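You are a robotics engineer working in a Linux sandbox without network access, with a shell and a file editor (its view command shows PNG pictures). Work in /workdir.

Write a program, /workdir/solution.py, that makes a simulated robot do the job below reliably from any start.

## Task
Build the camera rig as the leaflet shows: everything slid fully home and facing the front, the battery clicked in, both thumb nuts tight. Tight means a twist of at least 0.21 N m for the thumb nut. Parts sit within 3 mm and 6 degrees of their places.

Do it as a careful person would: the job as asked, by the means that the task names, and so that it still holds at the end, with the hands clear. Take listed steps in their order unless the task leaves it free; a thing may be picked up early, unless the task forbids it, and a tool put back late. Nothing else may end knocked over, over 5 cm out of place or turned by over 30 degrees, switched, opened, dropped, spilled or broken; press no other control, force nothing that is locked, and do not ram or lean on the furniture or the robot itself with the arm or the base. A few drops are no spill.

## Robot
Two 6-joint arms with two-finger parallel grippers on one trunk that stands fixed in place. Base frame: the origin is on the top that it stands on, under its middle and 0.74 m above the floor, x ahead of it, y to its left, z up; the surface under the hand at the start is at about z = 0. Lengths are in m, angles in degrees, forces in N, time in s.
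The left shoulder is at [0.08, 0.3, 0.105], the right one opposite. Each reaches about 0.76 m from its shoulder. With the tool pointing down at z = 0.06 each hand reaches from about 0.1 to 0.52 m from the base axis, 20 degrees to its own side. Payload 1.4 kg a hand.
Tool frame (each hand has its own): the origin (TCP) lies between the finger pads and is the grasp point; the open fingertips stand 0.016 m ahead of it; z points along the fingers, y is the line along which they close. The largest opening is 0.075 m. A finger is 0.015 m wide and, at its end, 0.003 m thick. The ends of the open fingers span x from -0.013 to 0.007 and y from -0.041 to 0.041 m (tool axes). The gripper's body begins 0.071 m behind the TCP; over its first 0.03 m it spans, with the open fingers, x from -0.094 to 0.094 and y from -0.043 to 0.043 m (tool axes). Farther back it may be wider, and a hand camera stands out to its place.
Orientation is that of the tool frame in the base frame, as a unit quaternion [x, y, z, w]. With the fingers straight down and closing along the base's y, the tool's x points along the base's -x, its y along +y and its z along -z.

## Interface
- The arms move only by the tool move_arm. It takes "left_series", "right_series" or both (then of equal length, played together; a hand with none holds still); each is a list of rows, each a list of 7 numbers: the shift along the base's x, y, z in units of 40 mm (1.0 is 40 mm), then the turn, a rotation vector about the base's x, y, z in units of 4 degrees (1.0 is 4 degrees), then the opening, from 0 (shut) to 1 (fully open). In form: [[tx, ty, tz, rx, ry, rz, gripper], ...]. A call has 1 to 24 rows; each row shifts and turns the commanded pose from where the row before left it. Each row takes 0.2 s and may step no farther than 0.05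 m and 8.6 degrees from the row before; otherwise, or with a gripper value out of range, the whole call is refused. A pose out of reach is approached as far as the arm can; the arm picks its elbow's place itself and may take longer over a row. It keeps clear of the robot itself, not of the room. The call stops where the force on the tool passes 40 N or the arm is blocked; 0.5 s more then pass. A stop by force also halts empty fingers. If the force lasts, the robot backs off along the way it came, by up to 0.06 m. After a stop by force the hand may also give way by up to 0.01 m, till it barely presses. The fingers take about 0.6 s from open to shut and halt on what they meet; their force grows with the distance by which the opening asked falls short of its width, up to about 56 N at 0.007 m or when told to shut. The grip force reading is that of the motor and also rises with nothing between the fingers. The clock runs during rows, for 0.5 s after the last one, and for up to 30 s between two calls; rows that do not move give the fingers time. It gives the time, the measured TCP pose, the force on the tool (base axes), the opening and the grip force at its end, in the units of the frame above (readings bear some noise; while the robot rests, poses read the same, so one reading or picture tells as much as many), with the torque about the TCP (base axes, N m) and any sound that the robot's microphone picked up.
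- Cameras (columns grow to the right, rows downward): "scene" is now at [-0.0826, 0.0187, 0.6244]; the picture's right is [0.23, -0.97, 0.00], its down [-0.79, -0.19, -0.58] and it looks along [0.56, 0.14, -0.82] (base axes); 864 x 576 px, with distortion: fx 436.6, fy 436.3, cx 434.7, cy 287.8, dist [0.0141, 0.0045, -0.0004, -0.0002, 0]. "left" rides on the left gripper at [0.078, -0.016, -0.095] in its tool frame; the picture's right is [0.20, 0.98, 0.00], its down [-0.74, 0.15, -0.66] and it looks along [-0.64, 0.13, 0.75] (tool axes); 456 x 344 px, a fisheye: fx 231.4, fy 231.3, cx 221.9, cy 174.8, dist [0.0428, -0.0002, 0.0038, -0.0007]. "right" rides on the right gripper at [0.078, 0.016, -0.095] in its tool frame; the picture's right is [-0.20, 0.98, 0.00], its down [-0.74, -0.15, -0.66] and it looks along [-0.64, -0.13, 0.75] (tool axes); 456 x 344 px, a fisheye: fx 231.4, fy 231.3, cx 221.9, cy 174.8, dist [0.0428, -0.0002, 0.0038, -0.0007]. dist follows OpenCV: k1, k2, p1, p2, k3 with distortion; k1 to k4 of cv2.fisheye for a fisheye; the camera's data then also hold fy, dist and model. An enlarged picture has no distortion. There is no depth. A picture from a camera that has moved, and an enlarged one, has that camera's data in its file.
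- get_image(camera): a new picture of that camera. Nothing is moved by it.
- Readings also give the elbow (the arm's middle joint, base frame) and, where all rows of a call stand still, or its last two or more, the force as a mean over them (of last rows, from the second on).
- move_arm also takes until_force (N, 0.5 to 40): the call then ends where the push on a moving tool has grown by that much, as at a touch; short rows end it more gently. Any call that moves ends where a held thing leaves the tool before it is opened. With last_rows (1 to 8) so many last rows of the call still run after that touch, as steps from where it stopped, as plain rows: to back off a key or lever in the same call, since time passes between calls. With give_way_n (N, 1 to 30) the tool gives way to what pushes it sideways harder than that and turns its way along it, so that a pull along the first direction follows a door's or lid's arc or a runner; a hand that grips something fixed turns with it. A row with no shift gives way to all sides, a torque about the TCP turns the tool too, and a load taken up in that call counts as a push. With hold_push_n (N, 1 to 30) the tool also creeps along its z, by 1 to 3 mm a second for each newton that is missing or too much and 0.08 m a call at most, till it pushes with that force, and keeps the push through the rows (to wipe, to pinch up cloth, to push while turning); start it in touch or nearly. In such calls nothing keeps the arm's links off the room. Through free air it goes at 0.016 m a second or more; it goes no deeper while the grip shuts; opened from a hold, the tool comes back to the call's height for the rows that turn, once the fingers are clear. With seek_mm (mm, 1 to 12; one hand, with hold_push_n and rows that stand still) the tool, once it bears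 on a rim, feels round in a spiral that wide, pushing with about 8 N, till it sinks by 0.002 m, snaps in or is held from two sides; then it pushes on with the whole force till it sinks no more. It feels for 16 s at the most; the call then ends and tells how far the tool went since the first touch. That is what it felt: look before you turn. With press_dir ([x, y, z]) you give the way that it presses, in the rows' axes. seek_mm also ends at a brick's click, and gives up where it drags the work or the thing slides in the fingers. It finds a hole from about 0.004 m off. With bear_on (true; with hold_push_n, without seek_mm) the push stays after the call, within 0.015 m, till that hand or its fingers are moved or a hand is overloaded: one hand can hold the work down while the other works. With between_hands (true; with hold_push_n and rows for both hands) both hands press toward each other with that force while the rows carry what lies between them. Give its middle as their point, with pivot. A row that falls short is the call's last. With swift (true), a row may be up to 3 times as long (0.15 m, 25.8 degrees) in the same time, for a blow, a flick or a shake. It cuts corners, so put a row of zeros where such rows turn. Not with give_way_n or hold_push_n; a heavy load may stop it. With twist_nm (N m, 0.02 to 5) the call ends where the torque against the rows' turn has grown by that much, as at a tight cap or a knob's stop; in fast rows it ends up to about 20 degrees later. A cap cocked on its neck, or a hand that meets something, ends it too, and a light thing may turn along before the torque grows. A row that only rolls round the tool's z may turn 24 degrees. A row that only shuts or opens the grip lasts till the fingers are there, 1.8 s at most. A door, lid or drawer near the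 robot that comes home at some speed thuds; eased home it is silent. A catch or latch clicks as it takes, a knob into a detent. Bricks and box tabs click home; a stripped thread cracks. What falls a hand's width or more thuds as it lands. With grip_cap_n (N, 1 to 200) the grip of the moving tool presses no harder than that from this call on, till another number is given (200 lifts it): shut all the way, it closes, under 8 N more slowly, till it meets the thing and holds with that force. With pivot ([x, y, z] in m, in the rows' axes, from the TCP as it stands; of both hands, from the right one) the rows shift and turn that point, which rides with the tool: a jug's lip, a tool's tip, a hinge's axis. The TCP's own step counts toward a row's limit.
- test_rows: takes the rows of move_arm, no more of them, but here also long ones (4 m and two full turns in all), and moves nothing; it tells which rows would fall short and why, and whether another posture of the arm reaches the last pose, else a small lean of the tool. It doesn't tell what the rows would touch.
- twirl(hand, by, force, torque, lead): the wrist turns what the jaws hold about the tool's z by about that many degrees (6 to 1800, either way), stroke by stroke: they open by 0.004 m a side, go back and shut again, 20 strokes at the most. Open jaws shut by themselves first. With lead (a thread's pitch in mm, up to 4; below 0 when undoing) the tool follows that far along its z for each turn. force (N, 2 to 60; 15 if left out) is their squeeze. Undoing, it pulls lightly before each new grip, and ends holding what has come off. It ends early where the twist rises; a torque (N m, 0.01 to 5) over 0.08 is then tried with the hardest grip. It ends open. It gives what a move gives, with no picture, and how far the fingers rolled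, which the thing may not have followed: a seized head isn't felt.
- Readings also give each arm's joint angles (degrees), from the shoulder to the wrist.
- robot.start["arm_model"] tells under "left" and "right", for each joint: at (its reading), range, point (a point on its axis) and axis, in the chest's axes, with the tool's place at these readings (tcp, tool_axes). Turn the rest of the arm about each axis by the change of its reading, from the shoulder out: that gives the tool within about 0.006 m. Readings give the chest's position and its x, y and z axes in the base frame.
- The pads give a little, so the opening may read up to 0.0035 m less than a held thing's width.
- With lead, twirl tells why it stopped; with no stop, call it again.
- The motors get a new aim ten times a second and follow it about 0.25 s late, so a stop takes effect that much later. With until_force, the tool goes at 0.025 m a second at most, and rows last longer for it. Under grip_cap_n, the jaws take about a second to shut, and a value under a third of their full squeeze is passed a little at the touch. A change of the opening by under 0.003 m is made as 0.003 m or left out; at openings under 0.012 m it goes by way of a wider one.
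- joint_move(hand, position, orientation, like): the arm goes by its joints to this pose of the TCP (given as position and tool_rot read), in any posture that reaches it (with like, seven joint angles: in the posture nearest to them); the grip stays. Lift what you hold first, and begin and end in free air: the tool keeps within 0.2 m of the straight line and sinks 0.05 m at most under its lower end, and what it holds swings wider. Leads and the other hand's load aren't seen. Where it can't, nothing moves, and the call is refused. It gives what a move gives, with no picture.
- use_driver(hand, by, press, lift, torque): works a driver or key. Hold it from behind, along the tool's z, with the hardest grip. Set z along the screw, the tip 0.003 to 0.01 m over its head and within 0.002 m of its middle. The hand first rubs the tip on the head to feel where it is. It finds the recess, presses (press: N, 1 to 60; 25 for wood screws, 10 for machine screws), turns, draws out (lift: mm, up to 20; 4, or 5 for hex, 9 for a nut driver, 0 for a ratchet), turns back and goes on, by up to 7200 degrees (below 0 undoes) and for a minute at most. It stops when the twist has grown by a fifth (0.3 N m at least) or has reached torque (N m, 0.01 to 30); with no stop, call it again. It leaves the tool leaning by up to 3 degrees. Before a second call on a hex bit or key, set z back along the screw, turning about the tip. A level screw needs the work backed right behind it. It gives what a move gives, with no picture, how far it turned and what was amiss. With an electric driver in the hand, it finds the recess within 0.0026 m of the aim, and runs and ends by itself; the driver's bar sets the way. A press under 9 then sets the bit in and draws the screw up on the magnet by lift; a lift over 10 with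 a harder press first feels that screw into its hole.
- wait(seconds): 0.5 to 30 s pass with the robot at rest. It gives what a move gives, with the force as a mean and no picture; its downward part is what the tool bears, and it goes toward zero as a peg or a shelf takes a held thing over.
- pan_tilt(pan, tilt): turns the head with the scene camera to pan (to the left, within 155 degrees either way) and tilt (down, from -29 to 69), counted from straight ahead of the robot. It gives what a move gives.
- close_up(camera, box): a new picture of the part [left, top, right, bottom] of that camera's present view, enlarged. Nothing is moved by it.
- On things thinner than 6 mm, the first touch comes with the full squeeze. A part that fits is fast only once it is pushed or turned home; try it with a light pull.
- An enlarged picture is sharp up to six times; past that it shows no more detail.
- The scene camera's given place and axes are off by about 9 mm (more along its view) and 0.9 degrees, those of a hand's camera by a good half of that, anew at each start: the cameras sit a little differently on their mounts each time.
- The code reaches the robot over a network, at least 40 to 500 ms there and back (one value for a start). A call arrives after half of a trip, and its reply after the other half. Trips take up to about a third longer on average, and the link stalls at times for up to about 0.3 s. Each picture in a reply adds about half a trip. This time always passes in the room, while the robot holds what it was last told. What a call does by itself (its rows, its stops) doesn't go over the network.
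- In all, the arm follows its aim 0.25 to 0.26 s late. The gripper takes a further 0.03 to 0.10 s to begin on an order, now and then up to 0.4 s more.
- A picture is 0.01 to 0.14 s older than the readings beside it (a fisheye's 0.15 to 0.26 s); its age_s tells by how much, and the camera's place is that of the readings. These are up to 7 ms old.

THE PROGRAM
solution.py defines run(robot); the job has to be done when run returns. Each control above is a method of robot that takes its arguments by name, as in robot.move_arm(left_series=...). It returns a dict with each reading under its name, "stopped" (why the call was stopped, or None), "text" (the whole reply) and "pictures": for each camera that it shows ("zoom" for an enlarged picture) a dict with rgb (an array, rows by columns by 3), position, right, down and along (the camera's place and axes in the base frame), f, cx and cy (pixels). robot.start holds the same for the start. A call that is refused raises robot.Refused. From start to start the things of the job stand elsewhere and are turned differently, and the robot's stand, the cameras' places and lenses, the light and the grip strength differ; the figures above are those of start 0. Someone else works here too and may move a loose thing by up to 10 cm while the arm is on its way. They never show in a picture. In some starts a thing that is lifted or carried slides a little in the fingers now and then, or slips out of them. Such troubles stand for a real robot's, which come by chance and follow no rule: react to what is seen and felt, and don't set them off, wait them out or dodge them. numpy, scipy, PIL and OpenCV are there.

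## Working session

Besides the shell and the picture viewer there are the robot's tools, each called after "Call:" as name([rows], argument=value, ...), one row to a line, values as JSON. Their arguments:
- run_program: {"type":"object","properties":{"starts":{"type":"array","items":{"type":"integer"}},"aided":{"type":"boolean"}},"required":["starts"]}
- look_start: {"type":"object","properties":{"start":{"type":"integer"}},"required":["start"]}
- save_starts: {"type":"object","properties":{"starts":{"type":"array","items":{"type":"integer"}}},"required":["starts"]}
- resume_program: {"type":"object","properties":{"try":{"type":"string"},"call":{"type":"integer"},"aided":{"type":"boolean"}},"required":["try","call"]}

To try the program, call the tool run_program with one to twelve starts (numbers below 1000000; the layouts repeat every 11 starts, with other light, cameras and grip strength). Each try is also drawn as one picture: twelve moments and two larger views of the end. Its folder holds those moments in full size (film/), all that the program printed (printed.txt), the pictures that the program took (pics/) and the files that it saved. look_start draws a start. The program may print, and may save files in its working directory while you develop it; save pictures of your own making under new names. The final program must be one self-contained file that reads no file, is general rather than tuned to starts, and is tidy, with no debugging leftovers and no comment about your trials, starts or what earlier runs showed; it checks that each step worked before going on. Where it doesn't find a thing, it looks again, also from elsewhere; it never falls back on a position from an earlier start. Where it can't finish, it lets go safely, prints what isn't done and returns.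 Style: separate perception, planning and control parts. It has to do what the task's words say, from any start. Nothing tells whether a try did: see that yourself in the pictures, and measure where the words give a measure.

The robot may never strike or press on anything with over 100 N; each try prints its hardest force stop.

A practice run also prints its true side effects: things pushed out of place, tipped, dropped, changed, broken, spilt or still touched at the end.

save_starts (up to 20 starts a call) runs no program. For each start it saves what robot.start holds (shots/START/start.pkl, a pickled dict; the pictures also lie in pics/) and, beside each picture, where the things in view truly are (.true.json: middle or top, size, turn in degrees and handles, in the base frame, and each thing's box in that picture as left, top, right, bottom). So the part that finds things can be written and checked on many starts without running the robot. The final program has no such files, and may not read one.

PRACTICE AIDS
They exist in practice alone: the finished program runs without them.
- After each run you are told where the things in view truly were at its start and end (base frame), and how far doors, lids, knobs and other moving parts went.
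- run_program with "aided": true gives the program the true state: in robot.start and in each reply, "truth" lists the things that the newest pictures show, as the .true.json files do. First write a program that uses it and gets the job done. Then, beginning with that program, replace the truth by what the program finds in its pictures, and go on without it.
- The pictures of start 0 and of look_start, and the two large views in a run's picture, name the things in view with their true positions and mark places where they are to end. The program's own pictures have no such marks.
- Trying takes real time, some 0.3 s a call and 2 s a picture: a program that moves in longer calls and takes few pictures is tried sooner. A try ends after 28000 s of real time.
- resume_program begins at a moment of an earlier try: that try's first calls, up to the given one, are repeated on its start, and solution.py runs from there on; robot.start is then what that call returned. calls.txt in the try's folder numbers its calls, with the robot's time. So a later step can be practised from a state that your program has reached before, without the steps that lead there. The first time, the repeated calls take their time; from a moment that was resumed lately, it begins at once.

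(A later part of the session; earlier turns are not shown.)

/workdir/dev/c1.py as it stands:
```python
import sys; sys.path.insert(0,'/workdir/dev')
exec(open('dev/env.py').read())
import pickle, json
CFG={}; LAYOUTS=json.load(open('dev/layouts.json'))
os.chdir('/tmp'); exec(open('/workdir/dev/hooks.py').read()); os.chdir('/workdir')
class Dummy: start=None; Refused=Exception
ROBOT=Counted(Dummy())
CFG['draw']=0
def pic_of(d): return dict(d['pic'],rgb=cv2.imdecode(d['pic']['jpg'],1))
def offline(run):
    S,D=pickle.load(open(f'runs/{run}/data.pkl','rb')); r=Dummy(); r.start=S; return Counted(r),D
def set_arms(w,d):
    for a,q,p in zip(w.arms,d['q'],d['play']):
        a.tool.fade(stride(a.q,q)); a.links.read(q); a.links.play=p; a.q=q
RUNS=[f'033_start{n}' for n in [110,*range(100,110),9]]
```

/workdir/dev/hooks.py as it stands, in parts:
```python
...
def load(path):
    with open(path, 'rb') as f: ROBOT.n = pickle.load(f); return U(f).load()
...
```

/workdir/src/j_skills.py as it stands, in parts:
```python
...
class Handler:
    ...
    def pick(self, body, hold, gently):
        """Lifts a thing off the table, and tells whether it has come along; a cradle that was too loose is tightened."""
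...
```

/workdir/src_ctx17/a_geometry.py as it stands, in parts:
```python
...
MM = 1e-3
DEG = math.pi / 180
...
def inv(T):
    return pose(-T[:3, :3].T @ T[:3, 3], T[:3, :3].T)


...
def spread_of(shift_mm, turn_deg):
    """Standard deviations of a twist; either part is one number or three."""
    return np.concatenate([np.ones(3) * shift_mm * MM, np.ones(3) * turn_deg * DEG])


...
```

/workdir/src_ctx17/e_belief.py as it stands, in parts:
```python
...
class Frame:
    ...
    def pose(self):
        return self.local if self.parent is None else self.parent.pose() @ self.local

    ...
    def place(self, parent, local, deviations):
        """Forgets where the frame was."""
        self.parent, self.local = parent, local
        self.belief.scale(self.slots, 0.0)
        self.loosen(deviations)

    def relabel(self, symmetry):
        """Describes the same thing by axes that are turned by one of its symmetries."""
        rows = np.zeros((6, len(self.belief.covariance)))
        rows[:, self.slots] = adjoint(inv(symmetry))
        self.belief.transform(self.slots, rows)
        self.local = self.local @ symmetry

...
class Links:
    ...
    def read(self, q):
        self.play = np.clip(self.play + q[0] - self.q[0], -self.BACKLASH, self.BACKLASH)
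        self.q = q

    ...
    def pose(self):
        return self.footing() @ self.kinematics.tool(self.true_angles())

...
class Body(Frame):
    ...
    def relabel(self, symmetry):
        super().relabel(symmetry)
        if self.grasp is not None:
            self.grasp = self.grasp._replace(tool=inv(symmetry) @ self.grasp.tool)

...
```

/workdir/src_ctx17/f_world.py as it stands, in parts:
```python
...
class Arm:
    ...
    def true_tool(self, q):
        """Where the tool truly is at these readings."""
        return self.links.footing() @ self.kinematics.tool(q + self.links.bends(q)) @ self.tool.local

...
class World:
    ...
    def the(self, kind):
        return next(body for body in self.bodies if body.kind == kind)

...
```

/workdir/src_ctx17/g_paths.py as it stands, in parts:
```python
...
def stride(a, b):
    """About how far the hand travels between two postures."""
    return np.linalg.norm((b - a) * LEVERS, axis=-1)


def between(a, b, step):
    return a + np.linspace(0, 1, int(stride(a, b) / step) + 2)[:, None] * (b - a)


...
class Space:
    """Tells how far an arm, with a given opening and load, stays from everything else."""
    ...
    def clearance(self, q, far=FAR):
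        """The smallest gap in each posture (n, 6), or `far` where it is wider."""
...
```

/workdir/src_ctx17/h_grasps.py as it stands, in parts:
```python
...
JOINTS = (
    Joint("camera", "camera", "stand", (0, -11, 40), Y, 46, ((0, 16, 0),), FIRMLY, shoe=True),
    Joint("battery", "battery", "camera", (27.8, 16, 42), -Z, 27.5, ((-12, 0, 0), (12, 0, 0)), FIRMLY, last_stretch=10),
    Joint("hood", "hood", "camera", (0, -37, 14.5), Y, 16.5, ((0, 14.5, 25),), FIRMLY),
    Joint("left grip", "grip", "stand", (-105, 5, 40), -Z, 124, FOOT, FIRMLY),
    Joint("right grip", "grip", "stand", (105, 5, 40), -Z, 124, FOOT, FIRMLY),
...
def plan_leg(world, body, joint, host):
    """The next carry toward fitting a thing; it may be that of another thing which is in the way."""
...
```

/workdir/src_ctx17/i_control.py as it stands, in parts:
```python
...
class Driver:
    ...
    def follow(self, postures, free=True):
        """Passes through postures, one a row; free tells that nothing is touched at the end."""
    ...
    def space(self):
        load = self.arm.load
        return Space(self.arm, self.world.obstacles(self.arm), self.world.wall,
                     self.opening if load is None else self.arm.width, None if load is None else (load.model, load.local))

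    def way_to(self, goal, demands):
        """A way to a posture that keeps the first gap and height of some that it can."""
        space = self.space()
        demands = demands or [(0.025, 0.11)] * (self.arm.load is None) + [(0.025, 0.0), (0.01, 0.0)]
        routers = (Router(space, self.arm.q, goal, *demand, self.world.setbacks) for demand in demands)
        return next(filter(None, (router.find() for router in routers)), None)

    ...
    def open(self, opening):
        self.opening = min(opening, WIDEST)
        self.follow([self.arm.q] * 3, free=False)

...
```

View /workdir/out/a.png

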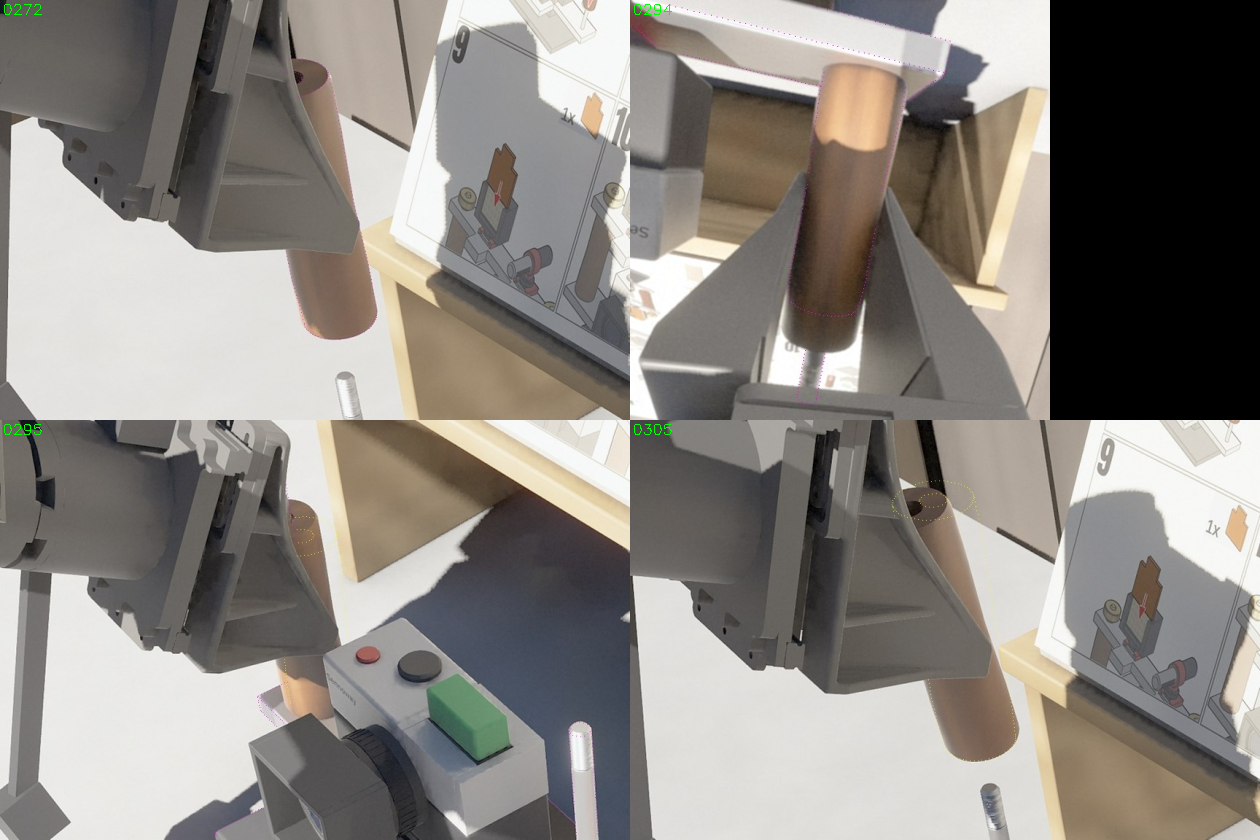

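```bash
cd /workdir; awk '$1>=940 && $1<=975' runs/087_start183/log.txt | cut -c1-150; sed -n 940,972p runs/087_start183/calls.txt | tr '\n' ';'; ls runs/087_start183/ov09[4-7]*
```

```text
940   slide_to     short 11.0 beside 1.1 turn 1.9 [-3.  0.  4.]
941   wiggle 2.5 short 1.4 beside 1.5 turn 0.9 [-4.  2.  2.] w 57.6
942   slide_to     short 0.8 beside 1.1 turn 0.4 [ 1. -5. -2.]
944   advance short 0.7 beside 1.0 turn 0.6
945      see l stand 0.52 30mm [0.1 0.0 -0.4 -0.0 -0.1 0.0]  few
945      see l bar 1.04 564mm [-1.6 -0.7 -0.2 -0.2 0.3 -0.2] 
945      see l light 1.04 528mm [-0.0 0.3 0.1 1.1 -0.1 -0.1] 
948      see l stand 0.14 30mm [-0.2 0.3 0.6 0.0 0.1 -0.0]  few
948      see l bar 0.97 752mm [-1.1 -1.5 -0.7 0.1 -0.1 0.0] 
948      see l light 0.93 704mm [-0.1 -2.5 -0.3 -1.7 0.8 -1.6] 
949      see s stand 0.02 23mm [0.0 -0.0 -0.0 -0.0 -0.0 0.0]  few
949      see s bar 1.21 654mm [-0.4 -0.3 -0.0 -0.1 -0.0 -0.1] 
949      see s light 0.98 351mm [-0.1 1.2 -0.3 0.5 -0.0 2.0] 
949   sight light True short 1.3 beside 0.7 turn 0.3
949 SAVED light
949 ===== microphone cpu 103 21:37:56
949   plan_leg microphone l(0, 6.4, 34)50deg cost 0.9 seat
952      see l filter 0.91 228mm [-0.9 -2.2 0.2 -0.0 0.1 5.2] WIDE
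952      see l holder 0.72 526mm [-1.1 0.9 -0.0 -0.0 0.2 0.4] 
952   overlook True
954      see l microphone 1.18 352mm [0.8 -1.4 -0.5 -0.6 -0.0 0.6] 
956      see l microphone 1.17 315mm [-0.4 0.0 -0.4 -0.4 -0.0 0.6] 
959   reach [1.1 0.2 -0.1 -0.1 0.0 0.1]
960   seize 25.6/27 55.7
962      see l microphone 1.10 236mm [-0.1 -0.3 -0.8 -0.3 -0.4 0.5] 
962   check_load [0.3 -0.2 -0.5 0.2 -0.3 0.5]
965      see l microphone 1.00 225mm [0.1 -0.2 -0.0 0.1 -0.2 -0.1] 
965   check_load [0.2 -0.2 -0.4 0.1 -0.3 0.6]
966      see l stand 0.80 174mm [-4.1 -4.8 0.3 0.1 0.2 -6.0] WIDE
966      see l bar 0.84 1173mm [5.1 6.4 -1.1 0.8 -0.1 5.4] 
966      see l microphone 0.79 233mm [0.1 -0.0 -0.2 -0.0 -0.1 0.0] 
967      see l stand 0.27 83mm [-0.0 0.5 0.1 0.1 -0.0 0.1]  BAD
967      see l bar 0.98 745mm [-0.1 -0.0 0.4 -0.1 -0.4 0.3] 
967      see l microphone 1.00 222mm [0.0 -0.1 0.1 0.1 -0.1 0.0] 
968      see s stand 0.33 189mm [0.1 -0.4 -0.0 0.0 0.0 -0.2]  BAD
968      see s bar 1.11 713mm [-0.9 -0.4 0.2 0.0 0.1 0.4] 
968      see s microphone 0.95 288mm [0.2 -0.5 -0.5 0.5 -0.0 0.3] 
970      see l bar 1.09 410mm [-0.4 0.3 0.1 0.0 -0.2 0.1] 
970      see l microphone 1.01 186mm [-0.1 -0.0 0.2 0.0 0.0 -0.0] 
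971      see s stand 0.80 428mm [-7.6 -7.3 -0.0 -0.1 -0.0 -6.5] WIDE
971      see s bar 0.21 573mm [-1.0 -0.7 0.4 0.0 -0.1 -0.2]  BAD
971      see s microphone 1.01 274mm [-0.4 0.1 -0.1 0.2 -0.0 0.1] 
971   approach [[9.5, -11.3, 5.9]] doubt [0.7 0.6 0.3 0.2 0.3 0.3]
940 1737.0 s move_arm;941 1741.0 s move_arm;942 1742.5 s move_arm;943 1743.8 s move_arm;944 1744.8 s move_arm;945 1744.9 s close_up;946 1746.6 s move_arm;947 1748.7 s move_arm;948 1748.8 s close_up;949 1749.2 s close_up;950 1755.5 s move_arm;951 1760.5 s move_arm;952 1760.6 s get_image;953 1763.0 s move_arm;954 1763.2 s close_up;955 1765.3 s move_arm;956 1765.4 s close_up;957 1767.1 s move_arm;958 1768.0 s move_arm;959 1769.0 s move_arm;960 1770.5 s move_arm;961 1772.5 s move_arm;962 1772.6 s close_up;963 1778.5 s move_arm;964 1782.3 s move_arm;965 1782.4 s close_up;966 1782.7 s get_image;967 1783.2 s close_up;968 1783.7 s close_up;969 1785.8 s move_arm;970 1785.9 s close_up;971 1786.2 s close_up;972 1789.0 s move_arm;runs/087_start183/ov0945.jpg
runs/087_start183/ov0948.jpg
runs/087_start183/ov0949.jpg
runs/087_start183/ov0952.jpg
runs/087_start183/ov0954.jpg
runs/087_start183/ov0956.jpg
runs/087_start183/ov0962.jpg
runs/087_start183/ov0965.jpg
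runs/087_start183/ov0966.jpg
runs/087_start183/ov0967.jpg
runs/087_start183/ov0968.jpg
runs/087_start183/ov0970.jpg
runs/087_start183/ov0971.jpg
```

```bash
cd /workdir; python3 dev/sh.py '087_start183' 400 949 952 966 968 971 1004; cat src/g_paths.py
```

```text
# =====================================================================================
# Planning: free space and paths
# =====================================================================================

LEVERS = np.array([0.5, 0.5, 0.42, 0.27, 0.2, 0.14])
FAR = 0.05


def stride(a, b):
    """About how far the hand travels between two postures."""
    return np.linalg.norm((b - a) * LEVERS, axis=-1)


def between(a, b, step):
    return a + np.linspace(0, 1, int(stride(a, b) / step) + 2)[:, None] * (b - a)


def distance_field(model, T):
    """The distance of points from a placed model; it is rough beyond `within`."""
    back = inv(T)

    def distance(points, within):
        local = apply(back, points)
        found = model.box_distance(local)
        near = found < within
        if near.any():
            found[near] = model.distance(local[near])
        return found

    return distance


class Space:
    """Tells how far an arm, with a given opening and load, stays from everything else."""

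    def __init__(self, arm, obstacles, wall, opening, load=None):
        self.arm, self.wall = arm, wall
        self.obstacles = [(distance_field(model, T), apply(T, model.centre), model.radius) for model, T in obstacles]
        parts = [(finger.skin(7 * MM) + side * opening / 2 * Y, 0.0) for side, finger in zip(SIDES, FINGERS)]
        parts.append((PALMS[arm.hand].skin(14 * MM), 4 * MM))
        if load is not None:
            parts.append((apply(load[1], load[0].skin(7 * MM)), 0.0))
        self.points = np.vstack([points for points, _ in parts])
        self.pads = np.concatenate([np.full(len(points), pad) for points, pad in parts])
        self.centres = (self.points.min(1) + self.points.max(1)) / 2
        self.radii = np.linalg.norm(self.points - self.centres[:, None], axis=2).max(1) + self.pads
        counts = (0, 6, 2, 6, 2, 2)
        self.bead_limb = np.repeat(np.arange(6), counts)
        self.bead_share = np.concatenate([(np.arange(n) + 1) / n for n in counts if n])[:, None]
        self.bead_radii = Kinematics.LIMB_RADII[self.bead_limb] + 5 * MM

    def narrow(self, gaps, tools, centres, distance, padding=1.0):
        """Lowers the gaps to those that the hand and its load leave to a distance field; a plane needs no padding."""
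        rough = distance(centres, gaps.max() + self.radii) - self.radii
        postures, groups = np.nonzero(rough < gaps[:, None])
        if len(postures):
            points = self.points[groups] @ tools[postures, :3, :3].transpose(0, 2, 1) + tools[postures, None, :3, 3]
            np.minimum.at(gaps, postures, distance(points, gaps.max() + 4 * MM).min(1) - padding * self.pads[groups])

    def height(self, q):
        """About how far the hand and its load stay above the table."""
        tools = self.arm.true_tool(q)
        return (tools[:, 2, :3] @ self.centres.T - 0.5 * self.radii).min(1) + tools[:, 2, 3]

    def clearance(self, q, far=FAR):
        """The smallest gap in each posture (n, 6), or `far` where it is wider."""
        tools, read = self.arm.true_tool(q), self.arm.kinematics.tool(q)
        centres, read_centres = [self.centres @ T[:, :3, :3].transpose(0, 2, 1) + T[:, None, :3, 3] for T in (tools, read)]
        limbs = self.arm.kinematics.limbs(q)
        beads = limbs[:, self.bead_limb, 0] * (1 - self.bead_share) + limbs[:, self.bead_limb, 1] * self.bead_share
        everything = np.concatenate([beads, centres], 1).reshape(-1, 3)
        low, high = everything.min(0), everything.max(0)
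        fields = [lambda points, _: points[..., 2], lambda points, _: points @ self.wall[:3] + self.wall[3]]
        fields += [field for field, middle, radius in self.obstacles
                   if np.linalg.norm(middle - np.clip(middle, low, high)) < radius + far + 0.06]
        gaps = np.full(len(q), far)
        for distance in fields:
            np.minimum(gaps, (distance(beads, far + 0.06) - self.bead_radii).min(1), out=gaps)
            self.narrow(gaps, tools, centres, distance, distance is not fields[0])
        for zone in KEEP_OUT:
            self.narrow(gaps, read, read_centres, distance_field(zone, np.eye(4)))
        for limb in (0, 1):
            start, along = limbs[:, None, limb, 0], limbs[:, None, limb, 1] - limbs[:, None, limb, 0]
            share = np.clip(((centres - start) * along).sum(2) / (along * along).sum(2), 0, 1)[..., None]
            own = np.linalg.norm(centres - start - share * along, axis=2) - Kinematics.LIMB_RADII[limb]
            np.minimum(gaps, (own - 0.7 * self.radii).min(1), out=gaps)
        return gaps


class Router:
    """Finds a way between two postures that keeps a gap to everything and a height above the table."""

    def __init__(self, space, start, goal, wanted, height, seed=0):
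        self.space, self.kinematics, self.wanted, self.height = space, space.arm.kinematics, wanted, height
        self.ends = np.array([start, goal])
        self.end_gaps, self.end_heights = space.clearance(self.ends), space.height(self.ends)
        self.outreach = min(0.09, self.kinematics.outreach(self.ends).min() - 0.01)
        self.random = np.random.default_rng(seed)

    def allowed(self, q):
        """Whether postures keep the gap and the height; both shrink toward the two ends to what these have."""
        away = stride(q[:, None], self.ends)
        gap = np.minimum(self.wanted, (np.minimum(self.end_gaps, 0.7 * self.end_gaps) - MM + 0.1 * away).min(1))
        height = np.minimum(self.height, (self.end_heights - 0.01 + 0.4 * away).min(1))
        return ((self.space.clearance(q, self.wanted + MM) > gap) & (self.space.height(q) > height)
                & (self.kinematics.outreach(q) > self.outreach))

    def free(self, a, b):
        return all(self.allowed(between(a, b, step)).all() for step in (0.08, 0.012))

    def stops(self, count, width):
        """Free postures: above and behind both ends, and all round the straight way."""
        tools = self.kinematics.tool(self.ends)[self.random.integers(0, 2, count)]
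        up, back = self.random.uniform(0, 0.15, (2, count, 1))
        tools[:, :3, 3] += up * Z - back * tools[:, :3, 2]
        raised = self.kinematics.solve(tools)[0]
        along = self.ends[0] + self.random.uniform(-0.1, 1.1, (count, 1)) * (self.ends[1] - self.ends[0])
        along += width * self.random.uniform(0, 1, (count, 1)) * (self.random.normal(size=(count, 6)) - [0, 0.8, 0, 0, 0, 0])
        q = np.clip(np.vstack([raised, along]), self.kinematics.low + 3 * DEG, self.kinematics.high - 3 * DEG)
        q = q[self.allowed(q)]
        return q[np.argsort(stride(q[:, None], self.ends).sum(1) * self.random.uniform(1, 1.3, len(q)))]

    def find(self):
        if self.free(*self.ends):
            return list(self.ends)
        trees = [[self.ends[0]]], [[self.ends[1]]]
        for width in (0.4, 0.7, 1.0, 1.4):
            for stop in self.stops(25, width):
                joined = []
                for tree in trees:
                    nearest = sorted(tree[1:], key=lambda way: stride(way[-1], stop))[:2]
                    way = next((way for way in tree[:1] + nearest if self.free(way[-1], stop)), None)
                    if way:
                        tree.append(way + [stop])
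                        joined.append(way)
                if len(joined) == 2:
                    return self.shorten(joined[0] + [stop] + joined[1][::-1])
        return None

    def shorten(self, way):
        for i in range(len(way) - 2, 0, -1):
            if self.free(way[i - 1], way[i + 1]):
                del way[i]
        return way
```

View /workdir/out/a.png

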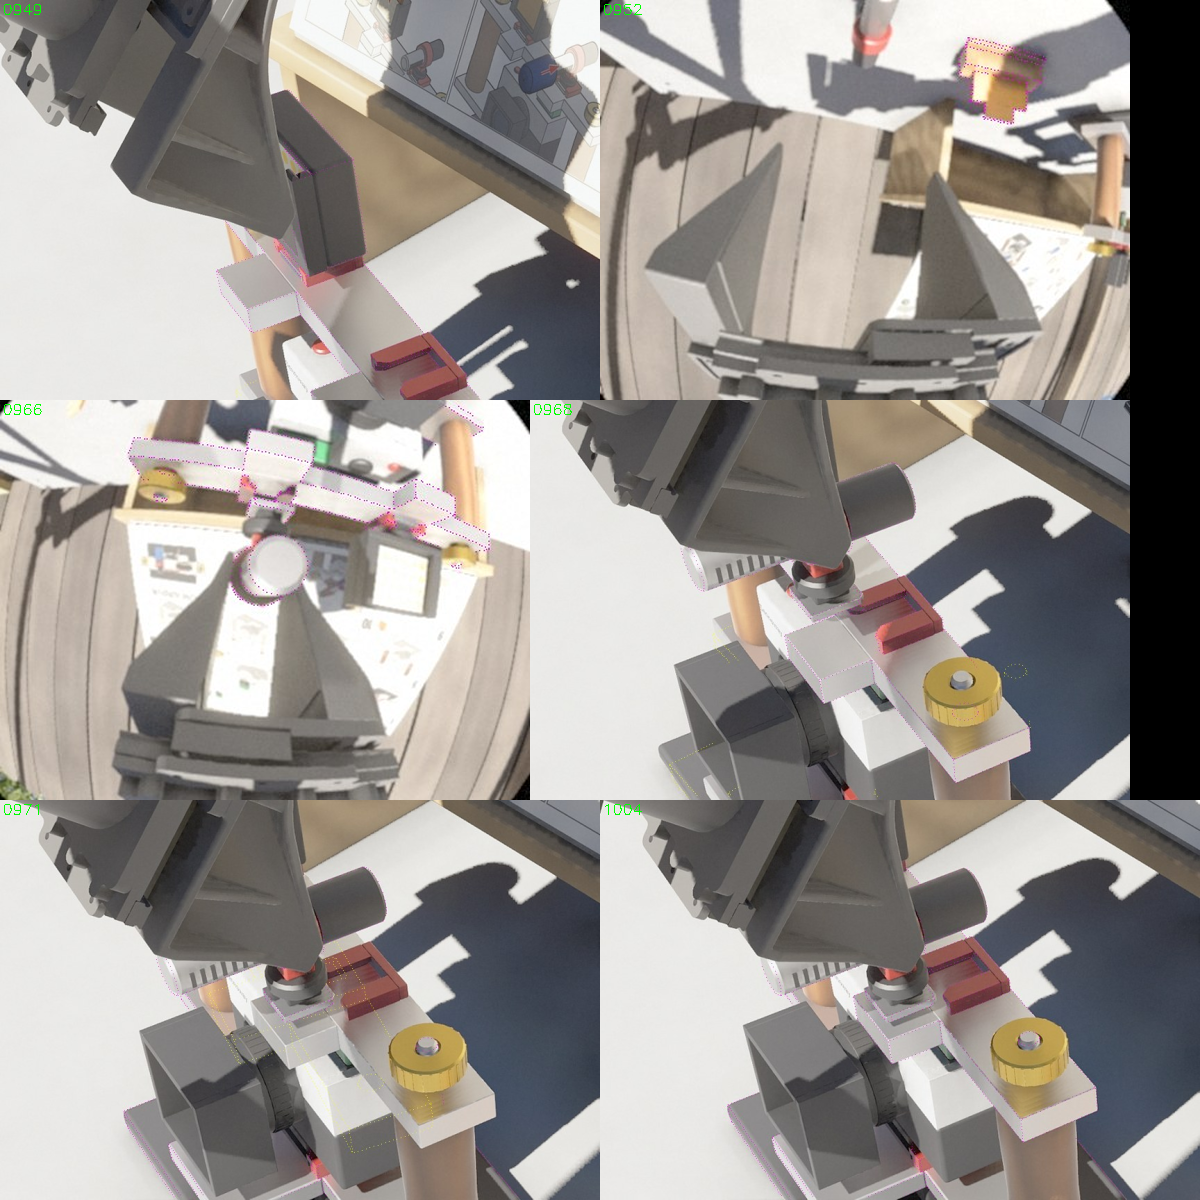

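```bash
cd /workdir; cat > dev/t44.py <<'E'
exec(open('dev/c1.py').read())
job=load('/workdir/runs/087_start183/state_light.pkl'); w=job.world
F=[]
with open('runs/087_start183/follow.pkl','rb') as f:
    try:
        while 1: F.append(pickle.load(f))
    except EOFError: pass
i=next(i for i,d in enumerate(F) if d['load']=='microphone')
arm=w.arms[0]; drv=job.drivers[arm]; mic=w.the('microphone')
for d in F[i-5:i+2]: print(d['hand'],d['load'],(d['start']/DEG).round(0),(d['q']/DEG).round(0),(d['miss']/DEG).round(1))
j=JOINTS[9]; leg=plan_leg(w,mic,j,w.the('bar'))
def show(goal):
    sp=drv.space(); way=drv.way_to(goal,())
    rig=[b for b in w.bodies if b.kind=='stand' or b.joint is not None]
    print('way',[(q/DEG).round(0).tolist() for q in way])
    q=np.vstack([between(a,b,0.03) for a,b in zip(way,way[1:])])
    print('all',(sp.clearance(q)/MM).round(0))
    for b in rig:
        s=Space(arm,[(b.model,b.pose())],w.wall,drv.opening,None if arm.load is None else (mic.model,mic.local)); s0=Space(arm,[],w.wall,drv.opening,None if arm.load is None else (mic.model,mic.local))
        c=s.clearance(q); c[c>=s0.clearance(q)]=0.099
        if c.min()<0.045: print(b.joint and b.joint.name or b.kind,(c/MM).round(0))
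    print('tcp',arm.true_tool(q)[::3,:3,3].round(2).tolist())
k=i-1
while stride(F[k]['start'],arm.q)>0.01: k-=1
show(F[k]['q'])
arm.links.read(F[i]['start']); arm.q=F[i]['start']
mic.relabel(leg.pick.symmetry); mic.place(arm.tool,inv(leg.pick.grasp.tool),spread_of(1,1)); arm.load=mic; mic.grasp=leg.pick.grasp; arm.width=0.026
show(F[i]['q'])
E
python3 dev/t44.py
```

```text
left None [-74.   6. 103.  22.  25. -21.] [-75.  11. 114.   7.  25. -22.] [ 0.   0.3  0.1 -0.6  0.1 -0.2]
left None [-75.  11. 114.   7.  25. -22.] [-73.  16. 112.   3.  24. -21.] [-0.2  0.2 -0.3  0.4  0.3 -0.2]
left None [-73.  16. 112.   3.  24. -21.] [-71.  20. 110.   2.  23. -21.] [-0.   0.2  0.1 -0.2  0.2 -0.1]
left None [-71.  20. 110.   2.  23. -21.] [-71.  20. 110.   1.  23. -21.] [-0.   0.   0.2  0.2  0.  -0. ]
left None [-71.  20. 110.   1.  23. -21.] [-72.  20. 110.   1.  24. -21.] [ 0.   0.  -0.2  0.1 -0.2 -0. ]
left microphone [-71.  18. 107.   7.  24. -21.] [-14.  13.  81.  43. -33.  35.] [-0.1 -0.3  0.2  0.1  0.3 -0.3]
left microphone [-14.  13.  81.  43. -33.  35.] [-14.  12.  86.  38. -34.  35.] [-0.1 -0.2  0.5 -0.4  0.1  0.1]
way [[-6.0, 36.0, 46.0, 63.0, -36.0, 43.0], [3.0, 34.0, 43.0, 62.0, -44.0, 45.0], [-14.0, 26.0, 54.0, 76.0, -43.0, 47.0], [-45.0, 14.0, 72.0, 45.0, 1.0, 16.0], [-74.0, 6.0, 103.0, 22.0, 25.0, -21.0]]
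all [ 7. 17. 35. 50. 50. 46. 37. 28. 21. 18. 37. 50. 50. 50. 50. 49. 49. 47. 44. 43. 44. 46. 49. 50. 50. 50. 50. 50. 50. 50. 50. 50. 50. 50. 50. 50. 50. 50. 50. 50. 45.]
stand [37. 99. 99. 99. 99. 99. 99. 99. 99. 99. 99. 99. 99. 99. 99. 99. 99. 99. 48. 45. 44. 46. 49. 99. 99. 99. 99. 99. 99. 99. 99. 99. 99. 99. 99. 99. 99. 99. 99. 99. 99.]
top bar [36. 49. 99. 99. 99. 99. 99. 99. 99. 99. 99. 99. 99. 99. 50. 49. 49. 49. 50. 99. 99. 99. 99. 99. 99. 99. 99. 99. 99. 99. 99. 99. 99. 99. 99. 99. 99. 99. 99. 99. 99.]
left nut [32. 47. 99. 99. 99. 99. 99. 99. 99. 99. 99. 99. 99. 99. 99. 99. 99. 99. 99. 99. 99. 99. 99. 99. 99. 99. 99. 99. 99. 99. 99. 99. 99. 99. 99. 99. 99. 99. 99. 99. 99.]
right nut [99. 99. 99. 99. 99. 99. 99. 99. 99. 99. 99. 99. 99. 99. 99. 99. 99. 47. 44. 43. 44. 47. 49. 99. 99. 99. 99. 99. 99. 99. 99. 99. 99. 99. 99. 99. 99. 99. 99. 99. 99.]
light [ 7. 17. 35. 99. 99. 46. 37. 28. 21. 18. 37. 99. 99. 99. 99. 99. 99. 99. 99. 99. 99. 99. 99. 99. 99. 99. 99. 99. 99. 99. 99. 99. 99. 99. 99. 99. 99. 99. 99. 99. 99.]
tcp [[0.56, 0.17, 0.21], [0.58, 0.23, 0.24], [0.55, 0.19, 0.24], [0.49, 0.14, 0.23], [0.45, 0.11, 0.23], [0.45, 0.08, 0.22], [0.44, 0.05, 0.22], [0.43, 0.03, 0.22], [0.42, -0.0, 0.23], [0.41, -0.02, 0.24], [0.38, -0.05, 0.21], [0.34, -0.07, 0.19], [0.3, -0.09, 0.17], [0.25, -0.1, 0.15]]
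way [[-71.0, 18.0, 107.0, 7.0, 24.0, -21.0], [-76.0, 4.0, 97.0, 32.0, 27.0, -24.0], [-9.0, 10.0, 72.0, 57.0, -37.0, 40.0], [-14.0, 13.0, 81.0, 43.0, -33.0, 35.0]]
all [26. 43. 50. 43. 39. 36. 34. 34. 34. 47. 50. 50. 50. 50. 50. 50. 50. 50. 50. 50. 50. 44. 34. 27. 27. 31. 38. 43. 49. 50. 50. 50. 50. 50. 41. 28. 15.]
stand [99. 99. 99. 99. 99. 99. 99. 99. 99. 99. 99. 99. 99. 99. 99. 99. 99. 99. 99. 99. 99. 45. 43. 36. 34. 37. 45. 99. 99. 99. 99. 99. 99. 99. 99. 99. 99.]
top bar [99. 99. 99. 99. 99. 99. 99. 99. 99. 99. 99. 99. 99. 99. 99. 99. 99. 99. 99. 99. 48. 44. 34. 31. 35. 39. 38. 43. 49. 99. 99. 99. 99. 99. 41. 28. 15.]
right nut [99. 99. 99. 99. 99. 99. 99. 99. 99. 99. 99. 99. 99. 99. 99. 99. 99. 99. 99. 99. 44. 40. 34. 27. 27. 31. 39. 48. 99. 99. 99. 99. 99. 99. 99. 99. 48.]
light [99. 99. 99. 99. 99. 99. 99. 99. 99. 99. 99. 99. 99. 99. 99. 99. 99. 99. 99. 99. 99. 99. 99. 99. 99. 99. 99. 99. 99. 99. 99. 99. 99. 99. 37. 26. 22.]
tcp [[0.27, -0.13, 0.07], [0.25, -0.12, 0.12], [0.24, -0.1, 0.16], [0.24, -0.09, 0.18], [0.29, -0.07, 0.19], [0.32, -0.04, 0.19], [0.36, -0.01, 0.2], [0.39, 0.02, 0.21], [0.42, 0.06, 0.22], [0.44, 0.1, 0.24], [0.46, 0.14, 0.26], [0.47, 0.15, 0.25], [0.49, 0.12, 0.21]]
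```

```bash
cd /workdir; sed -n '/^class View/,/^class /p' src/d_vision.py | head -50; sed -n '/^class Fit/,$p' src/d_vision.py; cat runs/087_start187/pics/$(ls runs/087_start187/pics | grep json | sort -n | sed -n 90p)
```

```text
class View:
    """A picture with its lens and with the camera's place as the robot gives it."""

    def __init__(self, picture, camera):
        self.camera, self.rgb = camera, np.asarray(picture["rgb"])
        axes = np.array([picture["right"], picture["down"], picture["along"]], float).T
        self.given = pose(picture["position"], Rotation.from_matrix(axes).as_matrix())
        self.f = float(picture["f"])
        self.scale = np.array([self.f, picture.get("fy", self.f)], float)
        self.centre = np.array([picture["cx"], picture["cy"]], float)
        self.lens, self.dist = picture.get("model"), picture.get("dist")
        self.size = np.array(self.rgb.shape[1::-1])
        self._levels = []

    def project(self, points):
        """Pixels of points given in the camera's own axes."""
        z = points[..., 2:]
        if self.lens == "fisheye":
            radius = np.linalg.norm(points[..., :2], axis=-1, keepdims=True) + 1e-12
            angle = np.minimum(np.arctan2(radius, z), 1.5)
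            flat = points[..., :2] / radius * angle * np.polyval([*self.dist[::-1], 1], angle ** 2)
        else:
            flat = points[..., :2] / np.maximum(z, 1e-3)
            if self.lens is not None:
                k1, k2, p1, p2, k3 = self.dist
                square = (flat ** 2).sum(-1, keepdims=True)
                skew = 2 * flat * (flat @ [p2, p1])[..., None] + square * [p2, p1]
                flat = flat * np.polyval([k3, k2, k1, 1], square) + skew
        return flat * self.scale + self.centre

    def shows(self, pixels, border=2.0):
        inside = ((pixels > border) & (pixels < self.size - 1 - border)).all(-1)
        if self.lens == "fisheye":
            inside &= np.linalg.norm(pixels - self.centre, axis=-1) < 1.08 * self.f - border
        return inside

    def level(self, n):
        """The picture's log colours, halved n times."""
        if not self._levels:
            self._levels.append(np.log(cv2.GaussianBlur(self.rgb.astype(np.float32), (0, 0), 0.7) + DARK_FLOOR))
        while len(self._levels) <= n:
            self._levels.append(cv2.pyrDown(self._levels[-1]))
        return self._levels[n]

    def sample(self, pixels, n=0):
        """Log colours at pixels (..., 2) of the full picture."""
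        at = (pixels / 2 ** n).astype(np.float32).reshape(len(pixels), -1, 2)
        found = cv2.remap(self.level(n), at, None, cv2.INTER_LINEAR, borderMode=cv2.BORDER_REPLICATE)
        return found.reshape(pixels.shape[:-1] + (3,))

class Fit:
    """Finds the unknowns that make models lie on the edges of pictures.

    place(x) gives the cameras' poses and the bodies' poses; x has a normal prior.
    Only the wanted bodies are fitted, the others just hide them.
    """

    def __init__(self, views, models, wanted, place, covariance, start=None):
        self.views, self.models, self.wanted, self.place = views, models, list(wanted), place
        self.prior = np.linalg.inv(covariance)
        self.x = np.zeros(len(covariance)) if start is None else np.array(start, float)
        self.covariance = covariance
        self.random = np.random.default_rng(0)
        self.support, self.length, self.score = {}, {}, 0.0

    def motions(self):
        """Poses of cameras and bodies, and their twists per unknown."""
        cameras, poses = self.place(self.x)
        frames = np.array([*cameras, *poses])
        twists = np.zeros((len(frames), 6, len(self.x)))
        back = np.linalg.inv(frames)
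        for k in range(len(self.x)):
            moved = self.place(self.x + 1e-6 * np.eye(len(self.x))[k])
            change = (np.array([*moved[0], *moved[1]]) - frames) @ back / 1e-6
            twists[:, :, k] = change[:, [0, 1, 2, 2, 0, 1], [3, 3, 3, 1, 2, 0]]
        return cameras, poses, twists[:len(cameras)], twists[len(cameras):]

    def measure(self, spread, spacing):
        """Edge candidates for all model points, searched as far as the covariance `spread` lets them stray."""
        cameras, poses, camera_twists, body_twists = self.motions()
        rows = []
        for view, camera, camera_twist in zip(self.views, cameras, camera_twists):
            edges = Edges(view, camera, self.models, poses, self.wanted, spacing)
            if not len(edges.points):
                continue
            lever = np.hstack([edges.gradient, np.cross(edges.points, edges.gradient)])
            slopes = (lever[:, None] @ (body_twists[edges.body] - camera_twist))[:, 0]
            stray = 2.5 * np.percentile(np.sqrt(((slopes @ spread) * slopes).sum(1)), 85) + 3
            level = int(np.clip(np.ceil(np.log2(stray / 22)), 0, 3))
            offsets, weights = edges.peaks(level, int(min(stray / 2 ** level, 30)) + 1, 6)
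            per_metre = np.linalg.norm(edges.gradient, axis=1)
            noise = np.hypot(0.8 * 2 ** level, 0.25 * MM * per_metre)
            worth = np.minimum(edges.span / (6 * MM), 1) * np.where(edges.plain, 0.4, 1.0)
            rows.append((slopes / noise[:, None], offsets / noise[:, None], weights, worth, edges.body, edges.span))
        return [np.concatenate(column) for column in zip(*rows)] if rows else None

    def search(self, slopes, offsets, weights, worth, spread):
        """The best step within the spread, by sifting random steps."""
        pick = self.random.permutation(len(slopes))[:350]
        share = worth[pick] * worth.sum() / worth[pick].sum()
        slopes, half = slopes[pick].astype(np.float32), 80
        grid = np.arange(-half, half + 1) / 2
        row = (np.arange(len(pick)) * len(grid) + half)[None]
        root = np.linalg.cholesky(spread + 1e-14 * np.eye(len(spread)))
        steps = self.random.normal(size=(2500, len(spread))) @ root.T * 1.1
        for width, stride in ((2.2, 0.45), (1.8, 0.3), (1.5, 0.2), (1.3, 0.12), (1.1, 0.07), (1.0, 0.04)):
            table = (weights[pick, :, None] * np.exp(-0.5 * ((grid - offsets[pick, :, None]) / width) ** 2)).max(1)
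            table = (np.log(0.25 + table) * share[:, None]).astype(np.float32).ravel()
            index = np.clip(np.rint(2 * steps.astype(np.float32) @ slopes.T), -half, half).astype(np.int32)
            total = self.x + steps
            value = table[index + row].sum(1) - 0.5 * ((total @ self.prior) * total).sum(1)
            best = steps[np.argsort(-value)[:40]]
            fresh = self.random.normal(size=(800, len(spread))) @ root.T * stride * self.random.uniform(0.2, 1, (800, 1))
            mates = best[self.random.integers(0, 40, (2, 800))]
            fresh += (mates[0] - mates[1]) * self.random.uniform(0, 0.8, (800, 1))
            steps = np.vstack([best, np.tile(best, (20, 1)) + fresh])
        return best[0]

    def settle(self, step, slopes, offsets, weights, worth, body, span):
        for width in (2.0, 1.6, 1.3, 1.1, 1.0, 1.0, 1.0):
            near = weights * np.exp(-0.5 * ((offsets - (slopes @ step)[:, None]) / width) ** 2)
            trust = near / (near.sum(1, keepdims=True) + 0.25) * worth[:, None]
            information = slopes.T @ (slopes * trust.sum(1)[:, None]) + self.prior
            step = np.linalg.solve(information, slopes.T @ (trust * offsets).sum(1) - self.prior @ self.x)
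        self.x, self.covariance = self.x + step, np.linalg.inv(information)
        match = near.max(1)
        for i in self.wanted:
            mine = body == i
            self.length[i] = span[mine].sum()
            self.support[i] = (match * worth)[mine].sum() / (worth[mine].sum() + 1e-9)
        self.score = (np.log(0.25 + match) * worth).sum() / worth.sum() - math.log(0.25)

    def run(self, spread=None, searches=2, spacing=5.0):
        spread = self.covariance if spread is None else spread
        for round_ in range(searches + 2):
            found = self.measure(spread, spacing)
            if found is None:
                self.support, self.length = {i: 0.0 for i in self.wanted}, {i: 0.0 for i in self.wanted}
                break
            step = self.search(*found[:4], spread) if round_ < searches else np.zeros(len(self.x))
            self.settle(step, *found)
            narrowed = spread / 9 + self.covariance
            spread = narrowed if round_ + 1 < searches else 2 * self.covariance
        return self
{"position": [0.2871, 0.1709, 0.0822], "right": [0.758, 0.6375, -0.1381], "down": [-0.0626, 0.2819, 0.9574], "along": [0.6492, -0.717, 0.2536], "f": 536.7, "cx": 204.4, "cy": 331.1, "age_s": 0.19}
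```

```bash
cd /workdir && ls src dev runs | head -80 && wc -l src/*.py
```

```text
dev:
a1.py
a2.py
a3.py
a4.py
a5.py
a6.py
a7.py
a8.py
arm_008_start12.pkl
arm_008_start14.pkl
arm_008_start15.pkl
arm_008_start17.pkl
b1.py
b2.py
b3.py
b4.py
build.py
c1.py
c2.pkl
c2.py
c3.py
c4.pkl
c4.py
c5.py
c6.py
cal1.pkl
cal1.py
cals.pkl
d1.py
d2.py
d3.py
d4.py
data.py
e1.py
ed.py
env.py
exp1.py
exp2.py
exp3.py
exp4.py
exp5.py
exp6.py
f1.py
f2.py
fine_010_start12.pkl
fine_010_start23.pkl
fs.py
g1.py
g2.py
g3.py
hooks.py
k0.py
k1.py
k2.py
layouts.json
leaf.py
lg.sh
m1.py
m10.py
m11.py
m12.py
m13.py
m14.py
m15.py
m16.py
m17.py
m2.py
m3.py
m4.py
m5.py
m6.py
m7.py
m8.py
m9.py
mini.py
mini2.py
mounts.pkl
mx.py
nut_head.py
   215 src/a_geometry.py
   271 src/b_solids.py
   118 src/c_models.py
   247 src/d_vision.py
   142 src/d_wsearch.py
   227 src/e_belief.py
   330 src/f_world.py
   282 src/f_xfinder.py
   146 src/g_paths.py
   629 src/h_grasps.py
    54 src/h_looks.py
   283 src/i_control.py
   139 src/i_scout.py
   698 src/j_skills.py
   113 src/k_job.py
  3894 total
```

```bash
cd /workdir && cat src/k_job.py
```

```text
# =====================================================================================
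# The job
# =====================================================================================

class Job:
    """Goes through the leaflet's steps; a step that fails is cleared up and tried anew."""

    ATTEMPTS = 8
    UNLOCKED = ("camera", "hood", "light", "microphone", "filter", "windshield")

    def __init__(self, robot):
        self.world = World(robot)
        self.drivers = Drivers(self.world)
        self.scout = Scout(self.world, self.drivers)
        self.handler = Handler(self.world, self.drivers, self.scout)
        self.fitting, self.done = None, []

    def persist(self, action, attempts):
        """Tells whether an action worked in one of so many attempts."""
        for _ in range(attempts):
            try:
                action()
                return True
            except (Trouble, self.world.robot.Refused, ValueError) as trouble:
                print(f"Setback: {trouble}.")
                self.world.setbacks += 1
        return False

    def part_for(self, joint):
        """The thing that is in a joint already, or else the nearest one that is free."""
        seat = apply(self.world.the(joint.host).pose(), np.array(joint.seat) * MM)
        parts = [body for body in self.world.bodies
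                 if body.kind == joint.kind and (body.joint is None or body.joint.name == joint.name)]
        return min(parts, key=lambda body: (body.joint is None, body.grasp is None, body.astray,
                                            np.linalg.norm(body.centre() - seat)))

    def fitting_for(self, joint):
        return FITTINGS.get(joint.kind, Fitting)(self.handler, joint, self.part_for(joint), self.world.the(joint.host))

    def clear_up(self, keep):
        """Frees the hands after a setback; a part that was on its way to its seat may be kept in hand."""
        fitting, self.fitting = self.fitting, None
        if fitting is not None:
            fitting.body.setbacks += 1
            if fitting.arm is not None and fitting.arm.load is fitting.body:
                fitting.break_off()
        for arm in self.world.arms:
            if arm.load is not None and not self.handler.is_held(arm):
                self.handler.give_up_lost(arm)
            if arm.load is None:
                self.handler.get_clear(arm)
        for arm in self.world.arms:
            if arm.load is not None and not (keep and fitting is not None and fitting.arm is arm
                                             and self.world.look_at_load(arm) and fitting.may_keep_hold()):
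                self.handler.set_down(arm)

    def is_busy(self):
        return self.fitting is not None or any(arm.load is not None for arm in self.world.arms)

    def fit(self, joint, tolerance):
        if self.is_busy():
            self.clear_up(keep=True)
        if not self.is_busy():
            self.scout.find_missing(12 if self.part_for(joint).astray or self.world.the(joint.host).astray else 3)
        fitting = self.fitting_for(joint)
        for body in (fitting.body, fitting.host):
            if body.astray:
                raise Trouble(f"the {body.kind} is not to be found")
        self.fitting = fitting
        fitting.run(tolerance)
        self.fitting = None

    def refit(self, joint):
        if self.is_busy() or self.part_for(joint).astray or self.fitting_for(joint).has_shifted():
            self.fit(joint, 2 * MM)

    def review(self, joints):
        """Looks once more at those of some finished steps that nothing locks, and mends what has come undone."""
        for joint in joints:
            if joint.kind in self.UNLOCKED and not self.persist(lambda: self.refit(joint), 3):
                self.done.remove(joint.name)
                self.persist(self.withdraw, 3)

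    def build(self):
        for joint in JOINTS:
            if joint.name not in self.done:
                if not self.persist(lambda: self.fit(joint, 1.5 * MM), self.ATTEMPTS):
                    return
                self.done.append(joint.name)
                self.review([under for under in self.finished()
                             if under.kind == joint.host and not self.fitting_for(under).seated(2 * MM)])
        self.persist(self.withdraw, 3)
        self.review(self.finished())

    def finished(self):
        return [joint for joint in JOINTS if joint.name in self.done]

    def withdraw(self):
        self.clear_up(keep=False)
        self.drivers.use(self.world.arms[0]).park()

    def run(self):
        if self.persist(self.scout.start, 2):
            self.build()
        self.persist(self.withdraw, 3)
        undone = [joint.name for joint in JOINTS if joint.name not in self.done]
        print("Not done: " + ", ".join(undone) + "." if undone else "The rig is built.")


def run(robot):
    Job(robot).run()
```

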